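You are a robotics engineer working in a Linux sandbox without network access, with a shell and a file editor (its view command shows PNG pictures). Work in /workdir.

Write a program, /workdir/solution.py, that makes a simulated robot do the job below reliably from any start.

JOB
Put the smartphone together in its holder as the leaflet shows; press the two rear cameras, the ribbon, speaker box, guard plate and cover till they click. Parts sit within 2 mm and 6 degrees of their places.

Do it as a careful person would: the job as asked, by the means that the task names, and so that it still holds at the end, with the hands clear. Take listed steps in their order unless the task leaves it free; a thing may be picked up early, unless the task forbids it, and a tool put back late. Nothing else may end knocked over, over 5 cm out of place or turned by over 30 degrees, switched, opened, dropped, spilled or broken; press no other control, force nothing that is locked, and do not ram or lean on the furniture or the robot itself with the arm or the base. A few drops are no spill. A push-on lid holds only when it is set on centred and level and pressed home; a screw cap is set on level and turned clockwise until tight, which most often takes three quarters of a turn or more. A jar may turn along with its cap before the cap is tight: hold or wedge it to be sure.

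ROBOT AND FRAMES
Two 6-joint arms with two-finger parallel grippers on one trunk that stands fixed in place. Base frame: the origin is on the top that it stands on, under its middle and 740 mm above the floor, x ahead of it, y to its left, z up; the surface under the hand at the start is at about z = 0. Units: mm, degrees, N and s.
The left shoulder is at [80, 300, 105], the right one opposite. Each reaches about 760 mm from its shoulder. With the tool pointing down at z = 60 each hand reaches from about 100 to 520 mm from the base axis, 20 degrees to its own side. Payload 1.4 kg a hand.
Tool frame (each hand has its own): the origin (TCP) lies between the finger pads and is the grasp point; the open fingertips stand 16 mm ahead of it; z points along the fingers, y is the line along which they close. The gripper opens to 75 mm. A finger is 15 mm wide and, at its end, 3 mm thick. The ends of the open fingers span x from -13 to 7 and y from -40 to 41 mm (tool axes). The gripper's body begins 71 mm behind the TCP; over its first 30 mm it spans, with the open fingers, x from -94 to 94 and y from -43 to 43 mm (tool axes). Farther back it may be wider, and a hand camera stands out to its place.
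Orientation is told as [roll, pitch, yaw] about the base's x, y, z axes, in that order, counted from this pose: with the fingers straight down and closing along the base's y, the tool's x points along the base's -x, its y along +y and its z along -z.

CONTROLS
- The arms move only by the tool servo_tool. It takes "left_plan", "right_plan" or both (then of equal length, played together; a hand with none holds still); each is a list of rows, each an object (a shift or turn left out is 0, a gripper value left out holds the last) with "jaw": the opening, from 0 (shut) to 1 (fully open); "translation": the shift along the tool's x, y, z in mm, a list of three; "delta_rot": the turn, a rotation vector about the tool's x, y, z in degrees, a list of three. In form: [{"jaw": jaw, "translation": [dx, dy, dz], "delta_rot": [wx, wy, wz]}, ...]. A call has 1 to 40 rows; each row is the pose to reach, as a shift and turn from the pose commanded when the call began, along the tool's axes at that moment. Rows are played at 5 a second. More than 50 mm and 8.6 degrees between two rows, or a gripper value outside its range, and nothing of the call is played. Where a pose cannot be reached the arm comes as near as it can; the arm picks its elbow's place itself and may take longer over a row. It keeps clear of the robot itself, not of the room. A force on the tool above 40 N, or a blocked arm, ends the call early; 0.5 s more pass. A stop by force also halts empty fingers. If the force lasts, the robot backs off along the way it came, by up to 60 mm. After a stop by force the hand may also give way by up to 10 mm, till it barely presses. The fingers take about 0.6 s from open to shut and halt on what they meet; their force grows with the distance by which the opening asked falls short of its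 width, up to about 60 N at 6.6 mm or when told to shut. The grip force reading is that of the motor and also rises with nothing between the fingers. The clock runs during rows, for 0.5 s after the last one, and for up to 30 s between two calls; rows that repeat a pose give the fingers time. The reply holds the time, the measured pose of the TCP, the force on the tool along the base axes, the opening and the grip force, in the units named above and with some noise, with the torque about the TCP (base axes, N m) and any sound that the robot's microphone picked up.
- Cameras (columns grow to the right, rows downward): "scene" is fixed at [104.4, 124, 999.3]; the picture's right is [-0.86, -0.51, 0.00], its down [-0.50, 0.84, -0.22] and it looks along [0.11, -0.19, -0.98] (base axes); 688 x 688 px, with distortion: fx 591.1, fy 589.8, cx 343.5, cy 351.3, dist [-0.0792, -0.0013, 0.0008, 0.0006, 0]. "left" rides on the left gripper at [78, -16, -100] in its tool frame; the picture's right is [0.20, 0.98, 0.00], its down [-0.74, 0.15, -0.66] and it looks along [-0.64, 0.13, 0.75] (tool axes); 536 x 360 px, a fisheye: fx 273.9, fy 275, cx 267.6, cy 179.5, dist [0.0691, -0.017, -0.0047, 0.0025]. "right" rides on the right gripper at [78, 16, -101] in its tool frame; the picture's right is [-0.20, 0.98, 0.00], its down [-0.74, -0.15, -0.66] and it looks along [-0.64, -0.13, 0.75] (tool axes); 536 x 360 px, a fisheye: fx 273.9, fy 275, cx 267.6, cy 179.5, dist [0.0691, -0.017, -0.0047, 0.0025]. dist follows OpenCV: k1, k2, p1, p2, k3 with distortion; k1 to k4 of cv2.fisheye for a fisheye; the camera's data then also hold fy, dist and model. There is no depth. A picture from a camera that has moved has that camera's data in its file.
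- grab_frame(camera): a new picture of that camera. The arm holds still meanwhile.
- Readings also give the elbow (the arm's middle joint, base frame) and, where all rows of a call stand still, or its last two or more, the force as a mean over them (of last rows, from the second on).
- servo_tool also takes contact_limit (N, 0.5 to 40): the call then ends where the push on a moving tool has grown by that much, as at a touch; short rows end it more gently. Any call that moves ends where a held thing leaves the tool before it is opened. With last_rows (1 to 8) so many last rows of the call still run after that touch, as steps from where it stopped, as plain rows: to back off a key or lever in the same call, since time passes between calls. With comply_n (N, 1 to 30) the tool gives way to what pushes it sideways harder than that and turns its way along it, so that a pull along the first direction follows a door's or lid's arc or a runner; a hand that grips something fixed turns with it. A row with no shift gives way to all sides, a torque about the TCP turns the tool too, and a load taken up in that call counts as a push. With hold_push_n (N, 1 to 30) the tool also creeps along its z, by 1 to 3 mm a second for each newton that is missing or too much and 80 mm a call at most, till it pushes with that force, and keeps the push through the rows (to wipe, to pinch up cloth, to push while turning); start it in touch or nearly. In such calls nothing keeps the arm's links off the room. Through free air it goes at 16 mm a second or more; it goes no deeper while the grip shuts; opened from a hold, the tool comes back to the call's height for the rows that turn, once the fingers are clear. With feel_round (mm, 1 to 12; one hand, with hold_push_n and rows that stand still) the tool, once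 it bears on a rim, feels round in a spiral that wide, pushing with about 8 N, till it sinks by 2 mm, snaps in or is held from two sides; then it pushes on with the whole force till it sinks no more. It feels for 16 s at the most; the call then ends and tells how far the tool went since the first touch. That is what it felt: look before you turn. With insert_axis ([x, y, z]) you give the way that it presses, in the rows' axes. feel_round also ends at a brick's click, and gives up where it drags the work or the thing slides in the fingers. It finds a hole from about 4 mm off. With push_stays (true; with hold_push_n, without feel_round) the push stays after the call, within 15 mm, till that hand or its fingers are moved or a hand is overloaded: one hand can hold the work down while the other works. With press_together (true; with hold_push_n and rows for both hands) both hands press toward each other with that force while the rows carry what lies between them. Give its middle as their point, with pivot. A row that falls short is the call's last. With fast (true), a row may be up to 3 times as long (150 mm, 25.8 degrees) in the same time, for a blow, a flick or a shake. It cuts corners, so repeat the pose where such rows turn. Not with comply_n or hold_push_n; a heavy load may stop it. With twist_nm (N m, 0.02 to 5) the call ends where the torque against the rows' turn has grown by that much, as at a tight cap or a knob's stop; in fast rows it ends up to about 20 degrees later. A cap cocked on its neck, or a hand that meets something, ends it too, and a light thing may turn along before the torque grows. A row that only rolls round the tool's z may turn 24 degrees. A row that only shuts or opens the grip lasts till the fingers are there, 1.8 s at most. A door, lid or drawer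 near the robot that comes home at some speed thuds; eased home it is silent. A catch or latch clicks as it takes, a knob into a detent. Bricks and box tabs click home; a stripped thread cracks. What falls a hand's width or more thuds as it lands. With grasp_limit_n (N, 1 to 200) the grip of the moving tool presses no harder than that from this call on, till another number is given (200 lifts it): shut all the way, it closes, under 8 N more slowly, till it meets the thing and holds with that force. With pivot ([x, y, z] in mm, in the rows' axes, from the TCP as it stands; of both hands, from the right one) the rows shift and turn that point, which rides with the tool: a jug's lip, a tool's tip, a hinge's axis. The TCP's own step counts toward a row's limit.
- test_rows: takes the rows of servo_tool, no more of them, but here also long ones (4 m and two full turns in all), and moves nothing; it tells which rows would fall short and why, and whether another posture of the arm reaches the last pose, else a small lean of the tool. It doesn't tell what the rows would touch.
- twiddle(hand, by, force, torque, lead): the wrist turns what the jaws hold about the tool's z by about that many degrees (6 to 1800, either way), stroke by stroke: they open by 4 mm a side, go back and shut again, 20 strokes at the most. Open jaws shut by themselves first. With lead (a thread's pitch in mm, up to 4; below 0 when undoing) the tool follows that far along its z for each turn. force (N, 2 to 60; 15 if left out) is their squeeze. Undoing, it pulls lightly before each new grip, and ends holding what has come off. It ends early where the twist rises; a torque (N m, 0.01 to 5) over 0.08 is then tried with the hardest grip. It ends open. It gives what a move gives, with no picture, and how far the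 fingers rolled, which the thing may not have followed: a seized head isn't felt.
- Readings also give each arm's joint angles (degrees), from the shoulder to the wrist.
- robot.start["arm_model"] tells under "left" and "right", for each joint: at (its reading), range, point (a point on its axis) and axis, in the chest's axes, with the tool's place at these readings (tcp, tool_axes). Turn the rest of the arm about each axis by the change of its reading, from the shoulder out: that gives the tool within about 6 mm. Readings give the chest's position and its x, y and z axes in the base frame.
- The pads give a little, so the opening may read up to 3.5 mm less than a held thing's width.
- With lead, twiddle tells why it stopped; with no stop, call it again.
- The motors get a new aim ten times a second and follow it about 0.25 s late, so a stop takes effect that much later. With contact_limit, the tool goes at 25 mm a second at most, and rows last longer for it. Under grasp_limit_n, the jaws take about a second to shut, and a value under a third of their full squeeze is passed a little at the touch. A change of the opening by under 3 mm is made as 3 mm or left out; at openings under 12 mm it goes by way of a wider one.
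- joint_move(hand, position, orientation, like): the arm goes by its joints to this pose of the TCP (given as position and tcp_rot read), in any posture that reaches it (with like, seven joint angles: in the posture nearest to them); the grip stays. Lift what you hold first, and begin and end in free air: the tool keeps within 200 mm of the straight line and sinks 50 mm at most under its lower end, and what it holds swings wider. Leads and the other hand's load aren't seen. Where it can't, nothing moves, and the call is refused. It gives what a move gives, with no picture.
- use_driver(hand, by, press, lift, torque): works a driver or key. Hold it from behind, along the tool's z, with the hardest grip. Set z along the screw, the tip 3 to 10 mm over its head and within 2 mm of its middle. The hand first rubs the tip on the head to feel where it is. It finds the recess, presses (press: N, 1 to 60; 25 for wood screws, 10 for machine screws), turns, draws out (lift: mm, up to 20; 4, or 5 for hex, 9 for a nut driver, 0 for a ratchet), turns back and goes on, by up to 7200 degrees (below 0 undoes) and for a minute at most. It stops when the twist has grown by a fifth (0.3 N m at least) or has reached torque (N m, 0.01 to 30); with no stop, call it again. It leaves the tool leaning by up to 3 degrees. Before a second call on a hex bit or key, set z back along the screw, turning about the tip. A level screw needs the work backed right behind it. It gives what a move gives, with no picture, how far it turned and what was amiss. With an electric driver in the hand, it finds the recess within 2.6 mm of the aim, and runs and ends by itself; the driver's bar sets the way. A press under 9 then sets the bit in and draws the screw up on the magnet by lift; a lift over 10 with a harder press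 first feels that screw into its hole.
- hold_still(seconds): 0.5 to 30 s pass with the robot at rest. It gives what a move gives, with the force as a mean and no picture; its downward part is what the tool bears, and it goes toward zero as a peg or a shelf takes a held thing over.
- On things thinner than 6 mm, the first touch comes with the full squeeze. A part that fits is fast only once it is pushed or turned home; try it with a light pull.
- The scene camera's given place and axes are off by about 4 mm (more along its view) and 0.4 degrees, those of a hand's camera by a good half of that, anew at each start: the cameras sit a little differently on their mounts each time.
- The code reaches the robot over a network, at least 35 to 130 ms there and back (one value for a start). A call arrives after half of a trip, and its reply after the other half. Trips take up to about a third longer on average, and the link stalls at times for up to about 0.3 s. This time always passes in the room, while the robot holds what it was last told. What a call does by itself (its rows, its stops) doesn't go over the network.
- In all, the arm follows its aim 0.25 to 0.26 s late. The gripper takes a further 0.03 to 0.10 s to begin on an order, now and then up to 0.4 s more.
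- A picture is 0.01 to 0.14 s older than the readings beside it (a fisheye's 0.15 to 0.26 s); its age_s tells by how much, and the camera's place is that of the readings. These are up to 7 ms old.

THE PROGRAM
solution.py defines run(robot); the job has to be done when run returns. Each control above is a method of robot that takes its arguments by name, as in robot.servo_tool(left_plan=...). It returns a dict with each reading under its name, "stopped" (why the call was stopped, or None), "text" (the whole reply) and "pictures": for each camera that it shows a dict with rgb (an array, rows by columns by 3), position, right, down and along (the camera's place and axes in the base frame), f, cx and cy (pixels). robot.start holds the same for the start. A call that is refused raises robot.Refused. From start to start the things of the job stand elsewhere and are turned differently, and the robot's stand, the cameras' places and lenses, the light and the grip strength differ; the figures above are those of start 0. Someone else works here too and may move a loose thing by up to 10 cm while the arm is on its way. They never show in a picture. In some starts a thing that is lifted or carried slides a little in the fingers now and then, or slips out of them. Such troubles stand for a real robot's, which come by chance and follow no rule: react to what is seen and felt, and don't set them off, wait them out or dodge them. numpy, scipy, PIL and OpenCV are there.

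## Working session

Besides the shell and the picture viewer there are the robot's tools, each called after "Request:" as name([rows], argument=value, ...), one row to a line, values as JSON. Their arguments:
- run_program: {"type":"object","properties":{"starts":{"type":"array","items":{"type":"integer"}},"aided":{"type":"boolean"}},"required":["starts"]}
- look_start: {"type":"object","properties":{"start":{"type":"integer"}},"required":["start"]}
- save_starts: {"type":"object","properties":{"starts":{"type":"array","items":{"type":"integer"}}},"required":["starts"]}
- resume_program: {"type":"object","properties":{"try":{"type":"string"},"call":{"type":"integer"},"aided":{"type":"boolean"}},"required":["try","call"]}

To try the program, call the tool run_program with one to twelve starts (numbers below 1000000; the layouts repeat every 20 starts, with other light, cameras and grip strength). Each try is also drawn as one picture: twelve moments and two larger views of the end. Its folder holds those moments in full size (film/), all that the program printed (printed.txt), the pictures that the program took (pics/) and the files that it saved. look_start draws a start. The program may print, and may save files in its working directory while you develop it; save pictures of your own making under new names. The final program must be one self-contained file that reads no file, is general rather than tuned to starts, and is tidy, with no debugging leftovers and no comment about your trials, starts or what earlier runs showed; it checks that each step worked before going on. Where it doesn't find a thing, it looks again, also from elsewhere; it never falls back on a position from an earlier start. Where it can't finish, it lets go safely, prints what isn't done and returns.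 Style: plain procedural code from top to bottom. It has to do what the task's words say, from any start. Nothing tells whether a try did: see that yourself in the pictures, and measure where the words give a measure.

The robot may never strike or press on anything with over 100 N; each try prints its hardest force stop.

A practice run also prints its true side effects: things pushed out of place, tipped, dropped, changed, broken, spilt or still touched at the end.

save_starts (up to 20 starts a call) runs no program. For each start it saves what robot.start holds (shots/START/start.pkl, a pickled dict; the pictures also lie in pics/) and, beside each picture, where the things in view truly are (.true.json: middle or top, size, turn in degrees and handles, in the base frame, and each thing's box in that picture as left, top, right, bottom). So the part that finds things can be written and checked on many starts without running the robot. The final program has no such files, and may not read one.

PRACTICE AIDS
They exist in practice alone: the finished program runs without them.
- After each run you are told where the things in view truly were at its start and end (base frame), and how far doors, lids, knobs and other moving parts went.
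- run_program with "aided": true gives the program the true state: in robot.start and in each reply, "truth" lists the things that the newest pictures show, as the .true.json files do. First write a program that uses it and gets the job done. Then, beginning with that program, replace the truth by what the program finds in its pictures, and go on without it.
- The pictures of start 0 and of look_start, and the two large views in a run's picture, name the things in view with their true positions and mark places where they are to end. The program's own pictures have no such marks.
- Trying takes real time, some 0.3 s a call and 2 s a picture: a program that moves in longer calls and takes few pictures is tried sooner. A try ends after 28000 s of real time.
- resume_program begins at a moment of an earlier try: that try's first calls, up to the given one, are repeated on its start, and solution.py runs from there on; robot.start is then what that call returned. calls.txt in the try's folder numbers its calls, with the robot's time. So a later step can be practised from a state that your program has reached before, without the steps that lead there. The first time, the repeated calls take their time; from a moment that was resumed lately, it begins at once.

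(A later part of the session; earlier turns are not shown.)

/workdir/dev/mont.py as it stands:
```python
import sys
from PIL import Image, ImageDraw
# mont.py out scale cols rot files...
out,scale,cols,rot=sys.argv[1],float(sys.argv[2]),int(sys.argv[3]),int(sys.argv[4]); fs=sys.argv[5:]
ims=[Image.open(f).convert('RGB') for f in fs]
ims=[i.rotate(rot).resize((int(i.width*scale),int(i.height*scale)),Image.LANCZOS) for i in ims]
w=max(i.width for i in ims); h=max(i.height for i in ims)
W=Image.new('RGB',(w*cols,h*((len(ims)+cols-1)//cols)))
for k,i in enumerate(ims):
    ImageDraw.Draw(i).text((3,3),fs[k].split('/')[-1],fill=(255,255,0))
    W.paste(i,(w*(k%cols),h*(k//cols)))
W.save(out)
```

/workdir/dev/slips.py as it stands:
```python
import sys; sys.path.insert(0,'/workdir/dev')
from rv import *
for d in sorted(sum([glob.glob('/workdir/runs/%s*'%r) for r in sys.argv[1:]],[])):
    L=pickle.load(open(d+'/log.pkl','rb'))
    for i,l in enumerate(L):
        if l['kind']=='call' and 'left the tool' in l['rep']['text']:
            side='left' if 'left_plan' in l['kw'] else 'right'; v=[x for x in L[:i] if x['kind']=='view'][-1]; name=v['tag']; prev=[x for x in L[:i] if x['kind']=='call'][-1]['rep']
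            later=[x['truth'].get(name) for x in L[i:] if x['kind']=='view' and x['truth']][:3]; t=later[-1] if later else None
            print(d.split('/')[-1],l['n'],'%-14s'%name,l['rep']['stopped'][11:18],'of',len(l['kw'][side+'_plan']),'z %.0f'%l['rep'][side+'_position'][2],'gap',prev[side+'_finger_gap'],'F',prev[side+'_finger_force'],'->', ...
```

```bash
cd /workdir && cat dev/hts2.py; sed -n 1,200p dev/mock.py
```

```text
"""python dev/hts2.py RUN X Y done pic,pic,... -> heights over their seats in the HOLDER, each body fitted by itself, cameras from the holder alone"""
import sys; sys.path.insert(0,'/workdir/dev')
from off import *
def measure(run,x,y,done,pics,names):
    views=[];A=None
    for n in pics:
        f,p=load(run,n); a,v,r=setup(p,x,y,done)
        if not r: print(f,'none'); continue
        for _ in range(3):
            al=[k for k in SHAPES if lineage(a,k)[-1]=='holder']
            m,s=fit([v],[(SHAPES[k],where(a,k)) for k in al],[al.index('holder')],where(a,'holder'),np.array([1,1,1,.5,.5,.5]),3)
            a['sees']['holder']=m@where(a,'holder')
        v['camera']=inv(where(a,'holder'))@v['camera']; views.append(v); A=a
    A['sees']['holder']=np.eye(4)
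    al=[k for k in SHAPES if lineage(A,k)[-1]=='holder']
    for name in names:
        if name not in al: continue
        B=[(SHAPES[k],where(A,k)) for k in al]; i=al.index(name); T0=B[i][1]
        small=abs(SHAPES[name]['points']).max()<20
        for _ in range(3):
            m,s=fit(views,B,[i],B[i][1],np.array([1,1,1.5,.01 if small else 1,.01 if small else 1,1]),3); B[i]=(B[i][0],m@B[i][1])
        print('   %-15s'%name,'%.2f'%s,np.round(gap_to(B[i][1],T0),2))
if __name__=='__main__':
    print(sys.argv[1],sys.argv[5])
    measure(sys.argv[1],float(sys.argv[2]),float(sys.argv[3]),int(sys.argv[4]),list(map(int,sys.argv[5].split(','))),['frame','guard plate','large camera','motherboard','link ribbon','pouch battery','socket board','speaker box','rear cover'])
"""Kinematic mock of the robot, to catch code errors: python dev/mock.py LAYOUT [event ...]
events: slip:PART  move:THING:dx,dy,dyaw  off:PART:dx,dy,dyaw  only:PART,PART  mute:PART"""
import sys, os, pickle
os.makedirs('/tmp/mock', exist_ok=True); N = int(sys.argv[1]); EV = [e.split(':') for e in sys.argv[2:]]
os.makedirs('/tmp/mock/%d' % N, exist_ok=True); os.chdir('/tmp/mock/%d' % N)
import glob
exec(compile(''.join(open(f).read() for f in sorted(glob.glob('/workdir/src/[0-9]*.py')) + ['/workdir/dev/harness.py', '/workdir/dev/spies.py']), 'all.py', 'exec'))
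open('all.py', 'w').write(''.join(open(f).read() for f in sorted(glob.glob('/workdir/src/[0-9]*.py')) + ['/workdir/dev/harness.py', '/workdir/dev/spies.py']))
def full(p): return [n for n in SHAPES if p in n][0]
def event(kind, name):
    for e in EV:
        if e[0] == kind and full(e[1]) == name: EV.remove(e); return [float(x) for x in e[2].split(',')] if len(e) > 2 else [0]
class Mock:
    class Refused(Exception): pass
    def __init__(s):
        s.start = pickle.load(open(f'/workdir/shots/{N}/start.pkl', 'rb')); Ls = pickle.load(open('/workdir/dev/layouts.pkl', 'rb'))
        s.things = first_things(); s.arms = {k: make_arm(s, k, s.things) for k in ('left', 'right')}; s.t = 0; s.snapped = set(); s.popping = set()
        sees = {st: Ls[N, st] for st in STATIONS}
        for a in s.arms.values(): a['sees'] = sees; a['gap'] = 75.0
        s.W = s.arms['left']; s.rng = np.random.default_rng(1); s.rays = None
    def world(s, n): return where(s.arms[lineage(s.W, n)[-1]] if lineage(s.W, n)[-1] in s.arms else s.W, n)
    def reply(s, text='', stopped=None):
        r = {'text': text, 'stopped': stopped, 'time_s': s.t, 'pictures': {}}
        for k, a in s.arms.items():
            r.update({k + '_position': a['pose'][:3, 3].tolist(), k + '_tcp_rot': Rotation.from_matrix((a['pose'] @ DOWN)[:3, :3]).as_euler('xyz', degrees=True).tolist(),
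                      k + '_finger_gap': a['gap'], k + '_finger_force': 12 * bool(held_by(a)), k + '_joint angles': np.insert(a['joints'], 2, 0).tolist()})
        return r
    def land(s, name, T):
        p = PARTS[name]; s.things.pop(name, None); seat = s.world(p['base']) @ p['seat']; d = inv(seat) @ T; e = event('off', name)
        if e: d = flat(e[0], e[1], 0, e[2]); s.things[name] = p['base'], p['seat'] @ d @ pose((0, 0, 0.6)); return
        if np.linalg.norm(d[:2, 3]) < 1: s.things[name] = p['base'], raised(p['seat'], 1.2 * bool(p['spot'])); return
        H = s.world('holder'); bodies = [(SHAPES[n], inv(H) @ s.world(n)) for n in SHAPES if n != name and lineage(s.W, n)[-1] not in s.arms]
        s.things[name] = 'holder', lying_pose(bodies, name, inv(H) @ T); print('   mock: landed', name, show(s.world(name)))
    def servo_tool(s, left_plan=None, right_plan=None, **o):
        side = 'left' if left_plan else 'right'; a = s.arms[side]; rows = left_plan or right_plan; T0 = forward(a, a['aim'])[0]; text = ''; prev = np.zeros(6)
        assert 1 <= len(rows) <= 40
        for k, row in enumerate(rows):
            cur = np.r_[row['translation'], row['delta_rot']]; s.t += 0.2
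            if np.linalg.norm(cur[:3] - prev[:3]) > 50 or np.linalg.norm(turn_of(inv(pose(turn=prev[3:])) @ pose(turn=cur[3:]))) > 8.6: print('REFUSED'); raise s.Refused('row too long')
            prev = cur; a['aim'] = inverse(a, T0 @ pose(cur[:3], cur[3:]), a['aim']); band = friction(a, a['joints'])
            q = np.clip(a['joints'], a['aim'] - band, a['aim'] + band); q = q + (q != a['joints']) * s.rng.normal(size=6) * 0.03
            tip = apply(forward(a, q)[0], (1.35, 0, TIP))
            if a['gap'] < 1:
                for n, p in PARTS.items():
                    if lineage(s.W, n)[-1] == 'holder' and np.linalg.norm(s.world(n)[:2, 3] - apply(a['pose'], (1.35, 0, TIP))[:2]) < 3.5 and n == LAST.get('tag'):
                        top = s.world(n)[2, 3] + (p['spot'] or (0, 0, 2.5))[2]; deep = top - tip[2]
                        if deep > 0: T = raised(forward(a, q)[0], deep); q = inverse(a, T, q) if deep < 1.5 else a['joints']
                        if deep > 8 and p['spot'] and n not in s.snapped and not event('mute', n) and np.linalg.norm(gap_to(s.things[n][1], p['seat'])[:2]) < 1: text += '\nheard: snap'; (s.popping.add(n) if event('pop', n) else n in s.popping or (s.snapped.add(n), s.things.update({n: (p['base'], p['seat'])})))
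                        if deep < 0: s.popping.discard(n)
                        if 0 < deep < 8 and abs(a['aim'] - q)[0] > 0.4: s.things[n] = p['base'], raised(p['seat'], 1.2 * bool(p['spot'] and n not in s.snapped))
            a['joints'] = q; a['pose'] = forward(a, q)[0]; h = held_by(a)
            if h and k == 6 and np.linalg.norm(cur[:3]) > 40 and event('slip', h): s.land(h, s.world(h)); a['aim'] = q; a['gap'] = max(0, a['gap'] - 1.7); return s.reply('', 'the held thing left the tool')
            if 'jaw' in row:
                g = row['jaw'] * 75
                if h and g > a['gap'] + 1.5: s.land(h, s.world(h)); h = None
                if not h and g < a['gap']:
                    for n, p in PARTS.items():
                        d = inv(a['pose']) @ s.world(n); w = p['widths'][int(abs(d[1, 1]) > 0.7)]
                        if w and g < w < a['gap'] and abs(d[1, 3]) < 3 and abs(d[0, 3]) < (55 if n in ('rear cover', 'link ribbon') else 22 if n in HOLDS else 9) and (0 if n in ('rear cover', 'link ribbon') else 8) < d[2, 3] < (45 if n in ('rear cover', 'link ribbon') else 19) and n not in s.snapped and n == LAST.get('tag'):
                            d[1, 3] = 0; s.things[n] = side, d; a['gap'] = w - 1.1; h = n
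                if not h: a['gap'] = max(0, g - 0.3) if g < 74 else 75.0
        e = LAST.get('tag') and event('move', LAST['tag'])
        if e:
            n = LAST['tag']; T = flat(e[0], e[1]) @ s.world(n) @ flat(0, 0, 0, e[2])
            if n in s.things: s.land(n, T)
            else: s.W['sees'][n] = T
        return s.reply(text)
    def hold_still(s, seconds): return s.reply()
    def joint_move(s, hand, position, orientation, like):
        a = s.arms[hand]; a['aim'] = a['joints'] = np.delete(like, 2); a['pose'] = forward(a, a['aim'])[0]; return s.reply()
    def grab_frame(s, camera):
        p = dict(s.start['pictures'][camera])
        if camera != 'scene':
            a = s.arms[camera]; C = a['pose'] @ a['mount']
            if s.rays is None: s.rays = rays_of(p, np.stack(np.meshgrid(np.arange(536), np.arange(360)), -1).astype(float))
            bodies = [(SHAPES[n], inv(C) @ s.world(n)) for n in SHAPES if np.linalg.norm(s.world(n)[:2, 3] - a['pose'][:2, 3]) < 280] + hand_bodies(a)
            im = cast(s.rays, bodies)[0][..., :3].astype(np.float32); im = cv2.GaussianBlur(im ** 2, (0, 0), 0.8) ** 0.5
            p['rgb'] = np.clip(im + s.rng.normal(size=im.shape) * 2, 0, 255).astype(np.uint8)
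        return {'text': '', 'pictures': {camera: p}}
only = [[full(p) for p in e[1].split(',')] for e in EV if e[0] == 'only']; M = Mock(); _install = install
def install(arms, name):
    if only and name not in only[0]:
        for things in (M.things, arms[0]['things']): things[name] = PARTS[name]['base'], PARTS[name]['seat']
        M.snapped.add(name); return True
    return _install(arms, name)
exec(open('/workdir/dev/%s.py' % os.environ['T']).read()) if 'T' in os.environ else None
run(M)
for n, p in PARTS.items():
    d = gap_to(inv(M.world(p['base']) @ p['seat']) @ M.world(n), np.eye(4))
    if abs(d).max() > 0.1: print('WRONG', n, d)
```

```bash
cd /workdir; ls runs/*/log.pkl | cut -d/ -f2 | cut -c1-3 | sort | uniq -c; timeout 500 python dev/slips.py 02 03 04 2>&1 | tail -50
```

```text
      1 003
      1 005
      1 006
      1 007
      3 008
      1 009
      1 010
      1 011
      1 012
      1 013
      1 014
      1 015
      1 016
      1 017
      1 018
      1 019
      1 020
      1 021
      1 022
      1 023
      1 024
      2 025
      1 026
      6 027
      6 028
      6 029
     12 030
      8 031
      6 032
     12 033
      8 034
     12 035
     11 036
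025_start1 337 guard plate    row 9 ( of 10 z 70 gap 31.0 F 13.2 -> 28.7 t 507 None
028_start12 253 pouch battery  row 12  of 12 z 68 gap 68.2 F 12.6 -> 66.0 t 411 (3, [11.0, 19.0])
028_start12 292 link ribbon    row 10  of 17 z 66 gap 8.1 F 34.6 -> 7.5 t 472 (180, [4.0, 7.0])
028_start18 521 rear cover     row 8 ( of 8 z 33 gap 68.4 F 13.9 -> 65.9 t 821 (0, [0.0, 9.0])
029_start0 108 ear speaker    row 8 ( of 8 z 28 gap 30.0 F 0.0 -> 12.8 t 153 (0, [11.0, 14.0])
029_start10 95 selfie camera  row 4 ( of 8 z 29 gap 24.5 F 0.1 -> 7.7 t 144 (0, [11.0, 14.0])
029_start10 323 link ribbon    row 5 ( of 8 z 24 gap 25.7 F 0.2 -> 8.9 t 456 None
029_start11 235 coin motor     row 8 ( of 8 z 28 gap 25.6 F 0.1 -> 12.6 t 323 (0, [11.0, 14.0])
029_start17 27 selfie camera  row 5 ( of 8 z 26 gap 23.7 F 0.0 -> 7.7 t 44 (0, [11.0, 14.0])
029_start17 91 ear speaker    row 5 ( of 8 z 29 gap 30.1 F 0.0 -> 12.6 t 135 (0, [11.0, 14.0])
029_start9 59 selfie camera  row 5 ( of 8 z 28 gap 23.8 F 0.1 -> 11.9 t 89 (0, [11.0, 14.0])
029_start9 223 link ribbon    row 4 ( of 8 z 27 gap 25.7 F 0.1 -> 11.9 t 316 None
030_start108 346 link ribbon    row 8 ( of 8 z 25 gap 27.0 F 0.0 -> 6.6 t 507 (0, [9.0, 12.0])
030_start110 453 finger reader  row 4 ( of 11 z 49 gap 12.0 F 13.9 -> 9.6 t 672 (174, [16.0, 20.0])
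031_start208 166 link ribbon    row 5 ( of 8 z 25 gap 17.9 F 0.1 -> 6.6 t 291 (180, [4.0, 7.0])
031_start214 168 coin motor     row 5 ( of 8 z 29 gap 18.1 F 0.1 -> 7.3 t 311 (90, [10.0, 22.0])
033_start303 277 pouch battery  row 9 ( of 13 z 66 gap 68.1 F 13.9 -> 66.0 t 432 (0, [0.0, 4.0])
034_start400 628 link ribbon    row 4 ( of 8 z 37 gap 9.4 F 10.6 -> 7.6 t 1048 (0, [13.0, 16.0])
035_start506 346 guard plate    row 10  of 10 z 66 gap 31.0 F 15.8 -> 28.1 t 540 None
035_start512 426 speaker box    row 6 ( of 11 z 49 gap 22.6 F 13.0 -> 20.0 t 669 None
035_start512 561 rear cover     row 6 ( of 11 z 50 gap 68.2 F 15.0 -> 65.4 t 918 None
036_start603 194 motherboard    row 1 ( of 8 z 24 gap 60.5 F 12.5 -> 58.5 t 330 (0, [4.0, 7.0])
036_start603 215 motherboard    row 5 ( of 8 z 32 gap 60.5 F 15.5 -> 58.9 t 372 (0, [4.0, 7.0])
036_start603 234 motherboard    row 6 ( of 8 z 30 gap 60.8 F 8.2 -> 59.7 t 411 (0, [4.0, 7.0])
036_start603 284 motherboard    row 4 ( of 8 z 29 gap 60.8 F 8.4 -> 59.3 t 505 (0, [4.0, 7.0])
036_start603 303 motherboard    row 5 ( of 8 z 32 gap 60.8 F 8.8 -> 59.3 t 544 (0, [4.0, 7.0])
036_start603 320 motherboard    row 2 ( of 8 z 24 gap 65.9 F 0.0 -> 58.1 t 583 (0, [4.0, 7.0])
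036_start603 363 motherboard    row 5 ( of 8 z 25 gap 60.8 F 12.1 -> 58.5 t 671 (0, [4.0, 7.0])
036_start603 380 motherboard    row 4 ( of 8 z 26 gap 60.8 F 7.2 -> 59.7 t 702 (0, [4.0, 7.0])
036_start603 429 motherboard    row 5 ( of 8 z 26 gap 60.8 F 12.5 -> 58.5 t 802 (0, [4.0, 7.0])
036_start603 452 motherboard    row 5 ( of 8 z 28 gap 60.8 F 9.8 -> 59.3 t 840 (0, [4.0, 7.0])
036_start603 477 motherboard    row 6 ( of 8 z 31 gap 60.5 F 15.6 -> 58.1 t 890 (0, [4.0, 7.0])
036_start603 494 motherboard    row 2 ( of 8 z 21 gap 65.9 F 0.1 -> 58.5 t 928 (0, [4.0, 7.0])
036_start603 507 motherboard    row 5 ( of 8 z 29 gap 60.5 F 14.9 -> 58.1 t 950 (0, [4.0, 7.0])
036_start603 546 motherboard    row 4 ( of 8 z 26 gap 30.8 F 15.1 -> 28.1 t 1022 (0, [4.0, 7.0])
036_start603 571 motherboard    row 6 ( of 8 z 32 gap 60.5 F 14.3 -> 58.1 t 1074 (0, [4.0, 7.0])
036_start603 618 motherboard    row 4 ( of 8 z 27 gap 30.4 F 15.3 -> 28.1 t 1162 (0, [4.0, 7.0])
036_start603 633 motherboard    row 4 ( of 8 z 23 gap 35.9 F 0.1 -> 28.5 t 1192 (0, [4.0, 7.0])
036_start603 642 motherboard    row 5 ( of 8 z 29 gap 30.8 F 14.7 -> 28.1 t 1207 (0, [4.0, 7.0])
036_start603 1456 rear cover     row 17  of 31 z 66 gap 68.2 F 13.7 -> 65.9 t 2592 (11, [0.0, 39.0])
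036_start605 514 rear cover     row 1 ( of 8 z 50 gap 66.0 F 0.1 -> 66.0 t 914 (2, [11.0, 26.0])
Traceback (most recent call last):
  File "/workdir/dev/slips.py", line 4, in <module>
    L=pickle.load(open(d+'/log.pkl','rb'))
                  ~~~~^^^^^^^^^^^^^^^^^^^
FileNotFoundError: [Errno 2] No such file or directory: '/workdir/runs/036_start607/log.pkl'
```

Request:
run_program(starts=[911,914,917,919,912,904])

```text
start 911: the program ran to its end; ended at 795 s after 491 calls; force stops 0; side effects: none; picture: runs/044_start911/film.png
truly, at the start (base frame, mm): ear speaker middle [291.0, 276.0, 13.0], turned -88.0 degrees; selfie camera middle [293.0, 221.0, 13.0], turned -88.0 degrees; coin motor middle [398.0, -371.0, 13.0], turned -107.0 degrees; motherboard middle [378.0, 266.0, 12.0], turned -88.0 degrees; socket board middle [345.0, -256.0, 13.0], turned -107.0 degrees; pouch battery middle [423.0, -291.0, 13.0], turned -107.0 degrees; finger reader middle [295.0, 166.0, 12.0], turned -88.0 degrees; large camera middle [227.0, 258.0, 15.0], turned -88.0 degrees; small camera middle [230.0, 183.0, 14.0], turned -88.0 degrees; link ribbon middle [266.0, -275.0, 10.0], turned -107.0 degrees; speaker box middle [321.0, -332.0, 12.0], turned -107.0 degrees; guard plate middle [378.0, 186.0, 12.0], turned -88.0 degrees; rear cover middle [436.0, -27.0, 4.0], turned -97.0 degrees; large parts rest middle [347.0, -301.0, 6.0], turned -107.0 degrees; green slim plug middle [395.0, 406.0, 4.0], turned -90.0 degrees; small parts rest middle [308.0, 221.0, 6.0], turned -88.0 degrees
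truly, at the end (base frame, mm): motherboard middle [293.0, 3.0, 13.0], turned -90.0 degrees; socket board middle [286.0, -99.0, 13.0], turned -90.0 degrees; pouch battery middle [293.0, -50.0, 13.0], turned -90.0 degrees; finger reader middle [293.0, 9.0, 17.0], turned -89.0 degrees; large camera middle [316.0, 22.0, 15.0], turned -89.0 degrees; small camera middle [316.0, 7.0, 15.0], turned -91.0 degrees; link ribbon middle [273.0, -49.0, 15.0], turned -90.0 degrees; speaker box middle [302.0, -98.0, 16.0], turned -91.0 degrees; guard plate middle [285.0, 14.0, 16.0], turned -90.0 degrees; rear cover middle [293.0, -40.0, 16.0], turned -90.0 degrees; yellow dock lead middle [290.0, 514.0, 2.0]; green dock lead middle [290.0, 425.0, 2.0]; black dock lead middle [290.0, 601.0, 2.0]; green wide plug middle [394.0, 446.0, 4.0], turned -90.0 degrees; yellow round plug middle [397.0, 494.0, 5.0], turned -90.0 degrees; yellow wide plug middle [394.0, 534.0, 4.0], turned -90.0 degrees
The phone is put together.

start 914: the program ran to its end; ended at 786 s after 511 calls; force stops 0; side effects: none; picture: runs/044_start914/film.png
truly, at the start (base frame, mm): ear speaker middle [221.0, 235.0, 13.0], turned -84.0 degrees; selfie camera middle [227.0, 180.0, 13.0], turned -84.0 degrees; coin motor middle [421.0, -392.0, 13.0], turned -98.0 degrees; motherboard middle [308.0, 231.0, 12.0], turned -84.0 degrees; socket board middle [350.0, -287.0, 13.0], turned -98.0 degrees; pouch battery middle [433.0, -309.0, 13.0], turned -98.0 degrees; finger reader middle [232.0, 126.0, 12.0], turned -84.0 degrees; large camera middle [158.0, 214.0, 15.0], turned -84.0 degrees; small camera middle [165.0, 139.0, 14.0], turned -84.0 degrees; link ribbon middle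 [275.0, -319.0, 10.0], turned -98.0 degrees; speaker box middle [339.0, -367.0, 12.0], turned -98.0 degrees; guard plate middle [313.0, 151.0, 12.0], turned -84.0 degrees; rear cover middle [459.0, -27.0, 4.0], turned -79.0 degrees; green slim plug middle [395.0, 356.0, 4.0], turned -90.0 degrees; large parts rest middle [359.0, -331.0, 6.0], turned -98.0 degrees; green wide plug middle [394.0, 396.0, 4.0], turned -90.0 degrees
truly, at the end (base frame, mm): motherboard middle [293.0, -47.0, 13.0], turned -89.0 degrees; socket board middle [286.0, -148.0, 13.0], turned -91.0 degrees; pouch battery middle [293.0, -100.0, 13.0], turned -90.0 degrees; finger reader middle [293.0, -40.0, 17.0], turned -90.0 degrees; large camera middle [316.0, -28.0, 15.0], turned -89.0 degrees; small camera middle [316.0, -43.0, 15.0], turned -90.0 degrees; link ribbon middle [273.0, -99.0, 15.0], turned -90.0 degrees; speaker box middle [302.0, -148.0, 16.0], turned -89.0 degrees; guard plate middle [285.0, -36.0, 16.0], turned -91.0 degrees; rear cover middle [293.0, -90.0, 16.0], turned -90.0 degrees; yellow dock lead middle [290.0, 464.0, 2.0]; black dock lead middle [290.0, 551.0, 2.0]; green dock lead middle [290.0, 375.0, 2.0]; yellow wide plug middle [394.0, 484.0, 4.0], turned -90.0 degrees; yellow round plug middle [397.0, 444.0, 5.0], turned -90.0 degrees; large parts rest middle [359.0, -331.0, 6.0], turned -98.0 degrees
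The phone is put together.

start 917: the program ran to its end; ended at 913 s after 561 calls; force stops 0; side effects: none; picture: runs/044_start917/film.png
truly, at the start (base frame, mm): ear speaker middle [311.0, 262.0, 13.0], turned -112.0 degrees; selfie camera middle [291.0, 211.0, 13.0], turned -112.0 degrees; coin motor middle [405.0, -310.0, 13.0], turned -66.0 degrees; motherboard middle [386.0, 219.0, 12.0], turned -112.0 degrees; socket board middle [289.0, -258.0, 13.0], turned -66.0 degrees; pouch battery middle [372.0, -233.0, 13.0], turned -66.0 degrees; finger reader middle [271.0, 160.0, 12.0], turned -112.0 degrees; large camera middle [245.0, 272.0, 15.0], turned -112.0 degrees; small camera middle [218.0, 202.0, 14.0], turned -112.0 degrees; link ribbon middle [242.0, -324.0, 10.0], turned -66.0 degrees; speaker box middle [322.0, -331.0, 12.0], turned -66.0 degrees; guard plate middle [354.0, 145.0, 12.0], turned -112.0 degrees; rear cover middle [459.0, -27.0, 4.0], turned -101.0 degrees; large parts rest middle [320.0, -290.0, 6.0], turned -66.0 degrees; green slim plug middle [395.0, 406.0, 4.0], turned -90.0 degrees; small parts rest middle [305.0, 205.0, 6.0], turned -112.0 degrees
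truly, at the end (base frame, mm): motherboard middle [293.0, 3.0, 13.0], turned -90.0 degrees; socket board middle [286.0, -98.0, 13.0], turned -90.0 degrees; pouch battery middle [293.0, -49.0, 13.0], turned -90.0 degrees; finger reader middle [292.0, 10.0, 17.0], turned -91.0 degrees; large camera middle [316.0, 22.0, 15.0], turned -92.0 degrees; small camera middle [316.0, 8.0, 15.0], turned -89.0 degrees; link ribbon middle [273.0, -48.0, 15.0], turned -90.0 degrees; speaker box middle [302.0, -98.0, 16.0], turned -90.0 degrees; guard plate middle [285.0, 14.0, 16.0], turned -90.0 degrees; rear cover middle [293.0, -40.0, 16.0], turned -90.0 degrees; green dock lead middle [291.0, 425.0, 2.0]; yellow dock lead middle [290.0, 514.0, 2.0]; black dock lead middle [290.0, 601.0, 2.0]; green wide plug middle [394.0, 446.0, 4.0], turned -90.0 degrees; yellow round plug middle [397.0, 494.0, 5.0], turned -90.0 degrees; yellow wide plug middle [394.0, 534.0, 4.0], turned -90.0 degrees
The ear speaker was not gripped; looking for it again.
The ear speaker was not gripped; looking for it again.
The pouch battery has left the fingers; looking for it again.
The phone is put together.

start 919: the program ran to its end; ended at 841 s after 566 calls; force stops 0; side effects: none; picture: runs/044_start919/film.png
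truly, at the start (base frame, mm): ear speaker middle [164.0, 60.0, 13.0], turned -59.0 degrees; coin motor middle [405.0, -504.0, 13.0], turned -80.0 degrees; motherboard middle [244.0, 94.0, 12.0], turned -59.0 degrees; socket board middle [305.0, -426.0, 13.0], turned -80.0 degrees; pouch battery middle [391.0, -421.0, 13.0], turned -80.0 degrees; finger reader middle [221.0, -34.0, 12.0], turned -59.0 degrees; large camera middle [116.0, 13.0, 15.0], turned -59.0 degrees; small camera middle [155.0, -51.0, 14.0], turned -59.0 degrees; link ribbon middle [244.0, -479.0, 10.0], turned -80.0 degrees; speaker box middle [319.0, -505.0, 12.0], turned -80.0 degrees; guard plate middle [283.0, 24.0, 12.0], turned -59.0 degrees; rear cover middle [448.0, -240.0, 4.0], turned -92.0 degrees; yellow round plug middle [397.0, 294.0, 5.0], turned -90.0 degrees; yellow wide plug middle [394.0, 334.0, 4.0], turned -90.0 degrees; green wide plug middle [394.0, 246.0, 4.0], turned -90.0 degrees; green slim plug middle [395.0, 206.0, 4.0], turned -90.0 degrees
truly, at the end (base frame, mm): ear speaker middle [286.0, -175.0, 13.0], turned -88.0 degrees; selfie camera middle [302.0, -175.0, 13.0], turned -90.0 degrees; motherboard middle [293.0, -197.0, 13.0], turned -90.0 degrees; pouch battery middle [294.0, -249.0, 13.0], turned -90.0 degrees; finger reader middle [294.0, -190.0, 17.0], turned -87.0 degrees; large camera middle [316.0, -177.0, 15.0], turned -90.0 degrees; small camera middle [316.0, -192.0, 15.0], turned -91.0 degrees; guard plate middle [285.0, -186.0, 16.0], turned -90.0 degrees; rear cover middle [293.0, -240.0, 16.0], turned -90.0 degrees; black dock lead middle [290.0, 401.0, 2.0]; large parts rest middle [327.0, -465.0, 6.0], turned -80.0 degrees; yellow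 dock lead middle [290.0, 314.0, 2.0]; black wide plug middle [394.0, 422.0, 4.0], turned -90.0 degrees; black slim plug middle [395.0, 382.0, 4.0], turned -90.0 degrees; yellow wide plug middle [394.0, 334.0, 4.0], turned -90.0 degrees; green dock lead middle [290.0, 225.0, 2.0]
The rear cover has left the fingers; looking for it again.
The rear cover was not gripped; looking for it again.
The phone is put together.

start 912: the program ran to its end; ended at 907 s after 580 calls; force stops 0; side effects: none; picture: runs/044_start912/film.png
truly, at the start (base frame, mm): ear speaker middle [319.0, 228.0, 13.0], turned -98.0 degrees; selfie camera middle [311.0, 173.0, 13.0], turned -98.0 degrees; coin motor middle [378.0, -395.0, 13.0], turned -73.0 degrees; motherboard middle [402.0, 203.0, 12.0], turned -98.0 degrees; socket board middle [268.0, -331.0, 13.0], turned -73.0 degrees; pouch battery middle [353.0, -315.0, 13.0], turned -73.0 degrees; finger reader middle [303.0, 119.0, 12.0], turned -98.0 degrees; large camera middle [252.0, 222.0, 15.0], turned -98.0 degrees; small camera middle [242.0, 148.0, 14.0], turned -98.0 degrees; link ribbon middle [215.0, -392.0, 10.0], turned -73.0 degrees; speaker box middle [293.0, -407.0, 12.0], turned -73.0 degrees; guard plate middle [388.0, 124.0, 12.0], turned -98.0 degrees; rear cover middle [432.0, -79.0, 6.0], turned 34.0 degrees; green slim plug middle [395.0, 356.0, 4.0], turned -90.0 degrees; green wide plug middle [394.0, 396.0, 4.0], turned -90.0 degrees; large parts rest middle [296.0, -366.0, 6.0], turned -73.0 degrees
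truly, at the end (base frame, mm): motherboard middle [293.0, -47.0, 13.0], turned -90.0 degrees; pouch battery middle [293.0, -99.0, 13.0], turned -90.0 degrees; finger reader middle [293.0, -40.0, 17.0], turned -92.0 degrees; large camera middle [316.0, -27.0, 15.0], turned -89.0 degrees; small camera middle [316.0, -42.0, 15.0], turned -90.0 degrees; link ribbon middle [273.0, -98.0, 15.0], turned -90.0 degrees; speaker box middle [302.0, -148.0, 16.0], turned -90.0 degrees; guard plate middle [285.0, -36.0, 16.0], turned -90.0 degrees; rear cover middle [293.0, -90.0, 16.0], turned -90.0 degrees; yellow dock lead middle [290.0, 464.0, 2.0]; green dock lead middle [290.0, 375.0, 2.0]; black dock lead middle [290.0, 551.0, 2.0]; large parts rest middle [296.0, -366.0, 6.0], turned -73.0 degrees; yellow round plug middle [397.0, 444.0, 5.0], turned -90.0 degrees; yellow wide plug middle [394.0, 484.0, 4.0], turned -90.0 degrees; green wide plug middle [394.0, 396.0, 4.0], turned -90.0 degrees
The phone is put together.

start 904: the program ran to its end; ended at 866 s after 599 calls; force stops 0; side effects: none; picture: runs/044_start904/film.png
truly, at the start (base frame, mm): ear speaker middle [283.0, 344.0, 13.0], turned -83.0 degrees; selfie camera middle [290.0, 289.0, 13.0], turned -83.0 degrees; coin motor middle [350.0, -228.0, 13.0], turned -73.0 degrees; motherboard middle [369.0, 342.0, 12.0], turned -83.0 degrees; socket board middle [241.0, -164.0, 13.0], turned -73.0 degrees; pouch battery middle [325.0, -148.0, 13.0], turned -73.0 degrees; finger reader middle [297.0, 234.0, 12.0], turned -83.0 degrees; large camera middle [220.0, 320.0, 15.0], turned -83.0 degrees; small camera middle [230.0, 246.0, 14.0], turned -83.0 degrees; link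 ribbon middle [187.0, -225.0, 10.0], turned -73.0 degrees; speaker box middle [265.0, -240.0, 12.0], turned -73.0 degrees; guard plate middle [377.0, 262.0, 12.0], turned -83.0 degrees; rear cover middle [445.0, -10.0, 4.0], turned -176.0 degrees; small parts rest middle [304.0, 291.0, 6.0], turned -83.0 degrees; large parts rest middle [268.0, -199.0, 6.0], turned -73.0 degrees; green slim plug middle [395.0, 506.0, 4.0], turned -90.0 degrees
truly, at the end (base frame, mm): motherboard middle [293.0, 103.0, 13.0], turned -90.0 degrees; socket board middle [286.0, 1.0, 13.0], turned -91.0 degrees; pouch battery middle [294.0, 50.0, 13.0], turned -90.0 degrees; finger reader middle [293.0, 110.0, 17.0], turned -92.0 degrees; large camera middle [316.0, 122.0, 15.0], turned -90.0 degrees; small camera middle [316.0, 107.0, 15.0], turned -89.0 degrees; link ribbon middle [273.0, 51.0, 15.0], turned -89.0 degrees; speaker box middle [303.0, 2.0, 16.0], turned -90.0 degrees; guard plate middle [285.0, 114.0, 16.0], turned -90.0 degrees; rear cover middle [293.0, 60.0, 16.0], turned -90.0 degrees; green dock lead middle [290.0, 525.0, 2.0]; yellow dock lead middle [290.0, 614.0, 2.0]; green slim plug middle [395.0, 506.0, 4.0], turned -90.0 degrees; small parts rest middle [304.0, 291.0, 6.0], turned -83.0 degrees; green wide plug middle [394.0, 546.0, 4.0], turned -90.0 degrees; yellow round plug middle [397.0, 594.0, 5.0], turned -90.0 degrees
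The phone is put together.
```

```bash
cd /workdir; cp solution.py dev/final_044.py; for r in 044_start917 044_start919; do ls runs/$r/pics/*.png | xargs -n1 basename | sed 's/.png//' | tr '\n' ' '; echo; echo; done; cat dev/off.py
```

```text
000_left 000_right 000_scene 003_left 007_right 008_scene 010_left 014_scene 017_right 021_scene 024_right 028_scene 030_right 033_right 035_right 038_right 040_right 042_right 045_right 050_right 053_right 055_right 057_right 063_right 065_right 071_left 073_left 076_left 078_left 080_left 085_left 088_left 090_left 092_left 097_left 100_left 102_left 105_left 107_left 109_left 111_left 114_left 127_left 129_left 132_left 134_left 136_left 139_left 141_left 143_left 146_left 148_left 150_left 152_left 160_left 163_left 165_left 167_left 169_left 172_left 174_left 176_left 178_left 183_left 185_left 187_left 189_left 194_left 196_left 200_right 203_right 205_right 207_right 211_right 214_right 216_right 218_right 220_right 222_right 226_right 229_right 233_left 235_left 237_left 242_left 244_left 246_left 248_left 250_left 252_left 255_left 259_left 261_left 263_left 265_left 268_left 270_left 272_left 274_left 278_left 280_left 283_left 285_left 287_left 291_left 293_left 295_left 297_left 300_left 305_left 307_left 309_left 311_left 316_left 318_left 320_left 322_left 324_left 326_left 328_left 333_left 335_left 337_left 339_left 341_left 347_left 350_left 354_right 356_right 358_right 360_right 362_right 364_right 366_right 368_right 373_right 378_right 380_right 382_right 384_right 387_right 389_right 393_right 395_right 397_right 401_right 403_right 406_right 408_right 410_right 412_right 414_right 416_right 420_right 422_right 424_right 426_right 429_right 433_right 435_right 437_right 439_right 441_right 447_right 449_right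 454_left 456_left 458_left 460_left 464_left 466_left 468_left 470_left 472_left 474_left 477_left 479_left 481_left 485_left 487_left 489_left 491_left 493_left 499_left 502_left 506_right 508_right 510_right 514_right 516_right 518_right 520_right 525_right 527_right 529_right 531_right 533_right 539_right 541_right 545_left 547_left 550_left 552_left 556_left 558_left 560_left 562_left 566_left 568_left 572_right 575_right 577_right 579_right 581_right 583_right 587_right 589_right 591_right 595_right 597_right 599_right 601_right 603_right 611_right 613_right 

000_left 000_right 000_scene 003_left 007_right 008_scene 011_left 015_scene 017_right 021_scene 023_right 027_scene 030_left 035_right 038_right 040_right 043_right 045_right 047_right 050_right 055_right 058_right 060_right 062_right 065_right 067_right 072_right 075_right 078_right 080_right 083_right 085_right 090_right 092_right 095_right 097_right 099_right 104_right 106_right 109_right 111_right 113_right 116_right 118_right 123_right 125_right 127_right 130_right 132_right 134_right 136_right 138_right 140_right 145_right 147_right 150_right 152_right 154_right 159_right 161_right 163_right 166_right 168_right 170_right 174_right 177_right 179_right 181_right 183_right 186_right 188_right 190_right 192_right 194_right 199_right 201_right 203_right 205_right 210_right 212_right 214_right 217_right 219_right 221_right 225_right 228_right 230_right 232_right 234_right 238_right 241_right 243_right 245_right 247_right 254_right 256_right 258_right 260_right 262_right 265_right 269_right 271_right 273_right 275_right 277_right 280_right 282_right 286_right 288_right 290_right 292_right 295_right 300_right 302_right 304_right 306_right 309_right 311_right 313_right 317_right 319_right 321_right 323_right 326_right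 330_right 332_right 334_right 336_right 338_right 341_right 343_right 345_right 349_right 351_right 353_right 355_right 357_right 359_right 364_right 366_right 368_right 370_right 372_right 379_right 381_right 383_right 385_right 387_right 389_right 393_right 395_right 398_right 400_right 402_right 404_right 408_right 410_right 412_right 414_right 416_right 418_right 425_right 427_right 429_right 431_right 433_right 435_right 439_right 442_right 444_right 446_right 448_right 452_right 454_right 456_right 458_right 460_right 467_right 469_right 471_right 473_right 475_right 477_right 479_right 483_right 485_right 487_right 490_right 492_right 494_right 498_right 500_right 502_right 504_right 506_right 508_right 510_right 512_right 514_right 516_right 524_right 526_right 528_right 530_right 532_right 534_right 536_right 539_right 550_right 552_right 554_right 556_right 558_right 560_right 562_right 565_right 567_right 571_right 573_right 575_right 577_right 579_right 581_right 583_right 585_right 587_right 589_right 591_right 593_right 595_right 599_right 602_right 604_right 606_right 608_right 615_right 617_right 

"""python dev/off.py RUN HOLDER_X HOLDER_Y n:parts_done ... -> frame pose in the holder, fitted freely in the run's own pictures"""
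import sys,json; sys.path.insert(0,'/workdir/dev')
from lib import *
def load(run,n):
    fs=sorted(f for f in glob.glob(f'/workdir/runs/{run}*/pics/*.json') if 'scene' not in f); f=min(fs,key=lambda f:abs(int(f.split('/')[-1].split('_')[0])-n))
    p=json.load(open(f)); p['rgb']=cv2.imread(f[:-4]+'png')[...,::-1].copy(); return f.split('/')[-1][:-5],p
def setup(p,x,y,done):
    things=first_things()
    for n in list(PARTS)[:done]: things[n]=PARTS[n]['base'],PARTS[n]['seat']
    C=camera_pose(p); a=dict(side='left',things=things,sees={'holder':flat(x,y,0,-90)},pose=C@pose((0,0,110))@pose((0,0,-TIP)))
    v=view_of(p,C); r=locate(a,v,'holder',25,0.4)
    if r: a['sees']['holder']=r[0]
    return a,v,r
if __name__=='__main__':
    run,x,y=sys.argv[1],float(sys.argv[2]),float(sys.argv[3])
    for arg in sys.argv[4:]:
        n,done=map(int,arg.split(':')); f,p=load(run,n); a,v,r=setup(p,x,y,done)
        if not r: print(f,'none'); continue
        b={**a,'things':{k:e for k,e in a['things'].items() if lineage(a,k)[-1]!='holder'}}
        for _ in range(2):
            H=fit([v],[(SHAPES['holder'],where(a,'holder'))]+[(SHAPES[k],where(a,k)) for k in SHAPES if 'frame' in lineage(a,k)],[0],where(a,'holder'),np.array([1,1,1,.5,.5,.5]),3)
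            F0=where(a,'frame'); a['sees']['holder']=H[0]@where(a,'holder'); put(a,'frame',F0)
            T,s=track(a,[v],'frame','holder',(1,1,2,1.5,1.5,1),6); put(a,'frame',T)
        print(f,'%.2f %.2f %.2f'%(r[1],H[1],s),show(a['things']['frame'][1]))
```

View /workdir/runs/044_start919/film.png

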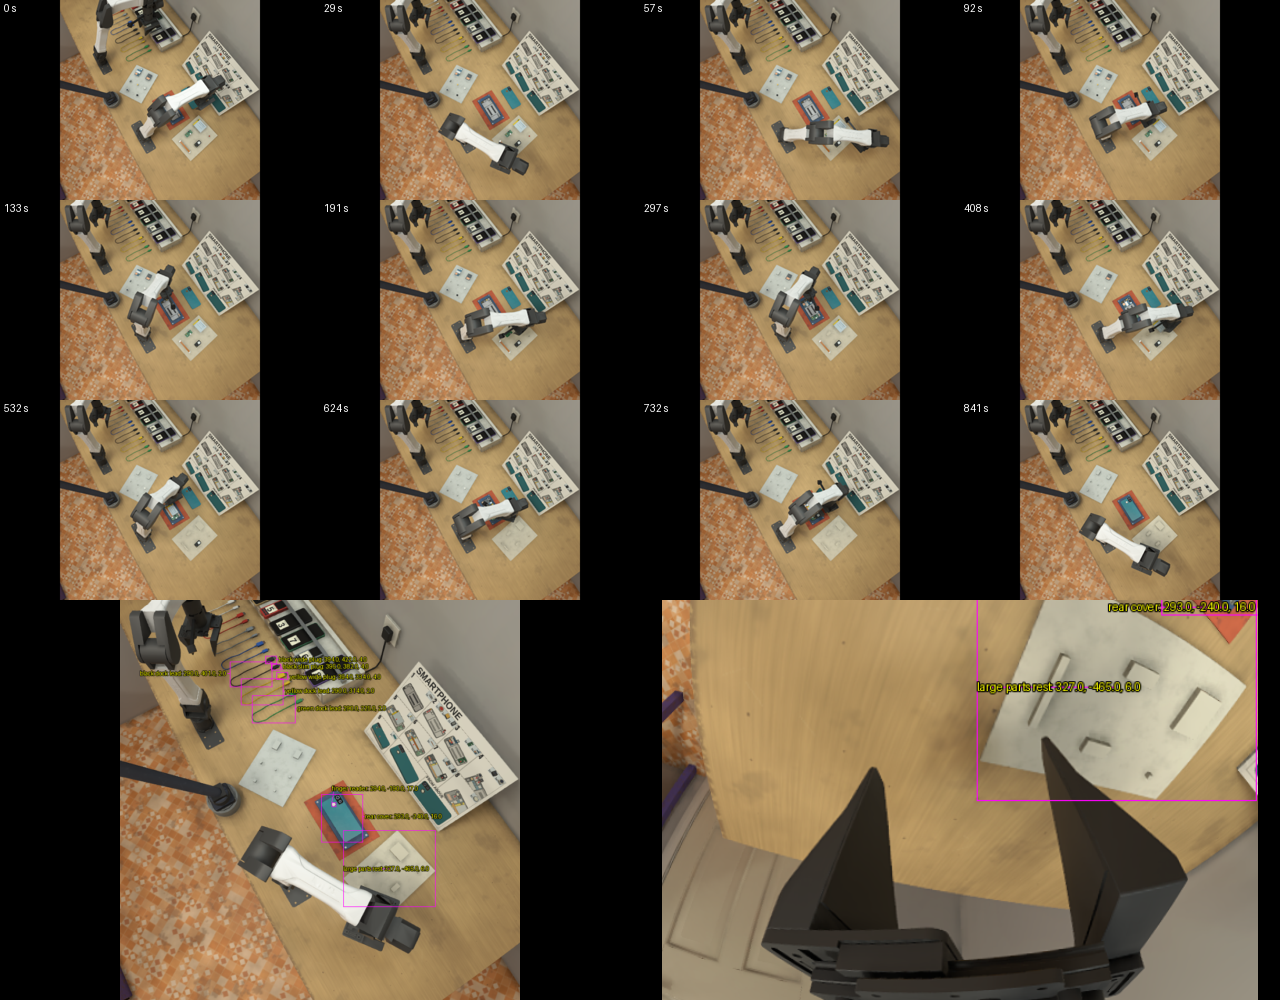

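```bash
cd /workdir && P=runs/044_start919/pics; python dev/mont.py /tmp/a.png 1 3 0 $P/514_right.png $P/516_right.png $P/524_right.png $P/536_right.png $P/539_right.png $P/550_right.png $P/552_right.png $P/562_right.png $P/565_right.png $P/571_right.png $P/591_right.png $P/617_right.png; P=runs/044_start917/pics; python dev/mont.py /tmp/b.png 1 3 0 $P/100_left.png $P/111_left.png $P/114_left.png $P/127_left.png $P/129_left.png $P/134_left.png $P/141_left.png $P/152_left.png $P/160_left.png $P/165_left.png $P/178_left.png $P/183_left.png; python dev/hts2.py 044_start919 293 -240 12 514,516; sed -n 85,150p runs/044_start917/calls.txt | tr '\n' ';'
```

```text
044_start919 514,516
   frame           0.59 [ 1.42  3.58 -0.68  4.91  3.41 -3.99]
   guard plate     0.65 [ 0.09  0.8   0.34 -0.23  0.12  0.13]
   large camera    0.86 [-0.96 -0.13 -0.32  0.    0.   -0.1 ]
   motherboard     0.86 [-0.25  0.8   0.28  0.04  0.81 -0.84]
   link ribbon     0.00 [0. 0. 0. 0. 0. 0.]
   pouch battery   0.87 [-0.32  0.73  0.13  0.25 -0.05  0.22]
   socket board    0.00 [0. 0. 0. 0. 0. 0.]
   speaker box     1.00 [-0.   -0.01  0.    0.   -0.16 -0.14]
85 143.6 s servo_tool;86 143.7 s grab_frame;87 145.3 s servo_tool;88 145.4 s grab_frame;89 147.1 s servo_tool;90 147.2 s grab_frame;91 148.8 s servo_tool;92 148.9 s grab_frame;93 151.2 s servo_tool;94 153.3 s hold_still;95 155.4 s hold_still;96 157.5 s hold_still;97 159.6 s hold_still;98 161.7 s hold_still;99 163.1 s servo_tool;100 165.3 s servo_tool;101 166.1 s joint_move;102 170.1 s servo_tool;103 170.2 s grab_frame;104 173.5 s servo_tool;105 173.6 s grab_frame;106 177.2 s servo_tool;107 177.3 s grab_frame;108 181.1 s servo_tool;109 181.2 s grab_frame;110 184.9 s servo_tool;111 185.0 s grab_frame;112 189.2 s servo_tool;113 189.3 s grab_frame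;114 195.3 s servo_tool;115 195.4 s grab_frame;116 198.3 s servo_tool;117 198.4 s grab_frame;118 201.3 s servo_tool;119 201.4 s grab_frame;120 204.2 s servo_tool;121 204.3 s grab_frame;122 207.2 s servo_tool;123 207.2 s grab_frame;124 210.1 s servo_tool;125 210.2 s grab_frame;126 213.3 s servo_tool;127 215.4 s hold_still;128 216.6 s servo_tool;129 218.8 s servo_tool;130 219.7 s joint_move;131 222.1 s servo_tool;132 222.2 s grab_frame;133 225.4 s servo_tool;134 225.5 s grab_frame;135 229.6 s servo_tool;136 229.7 s grab_frame;137 232.4 s servo_tool;138 232.5 s grab_frame;139 235.4 s servo_tool;140 235.6 s grab_frame;141 238.4 s servo_tool;142 238.5 s grab_frame;143 240.9 s servo_tool;144 241.0 s grab_frame;145 243.4 s servo_tool;146 243.5 s grab_frame;147 246.0 s servo_tool;148 246.1 s grab_frame;149 248.7 s servo_tool;150 250.9 s servo_tool;
```

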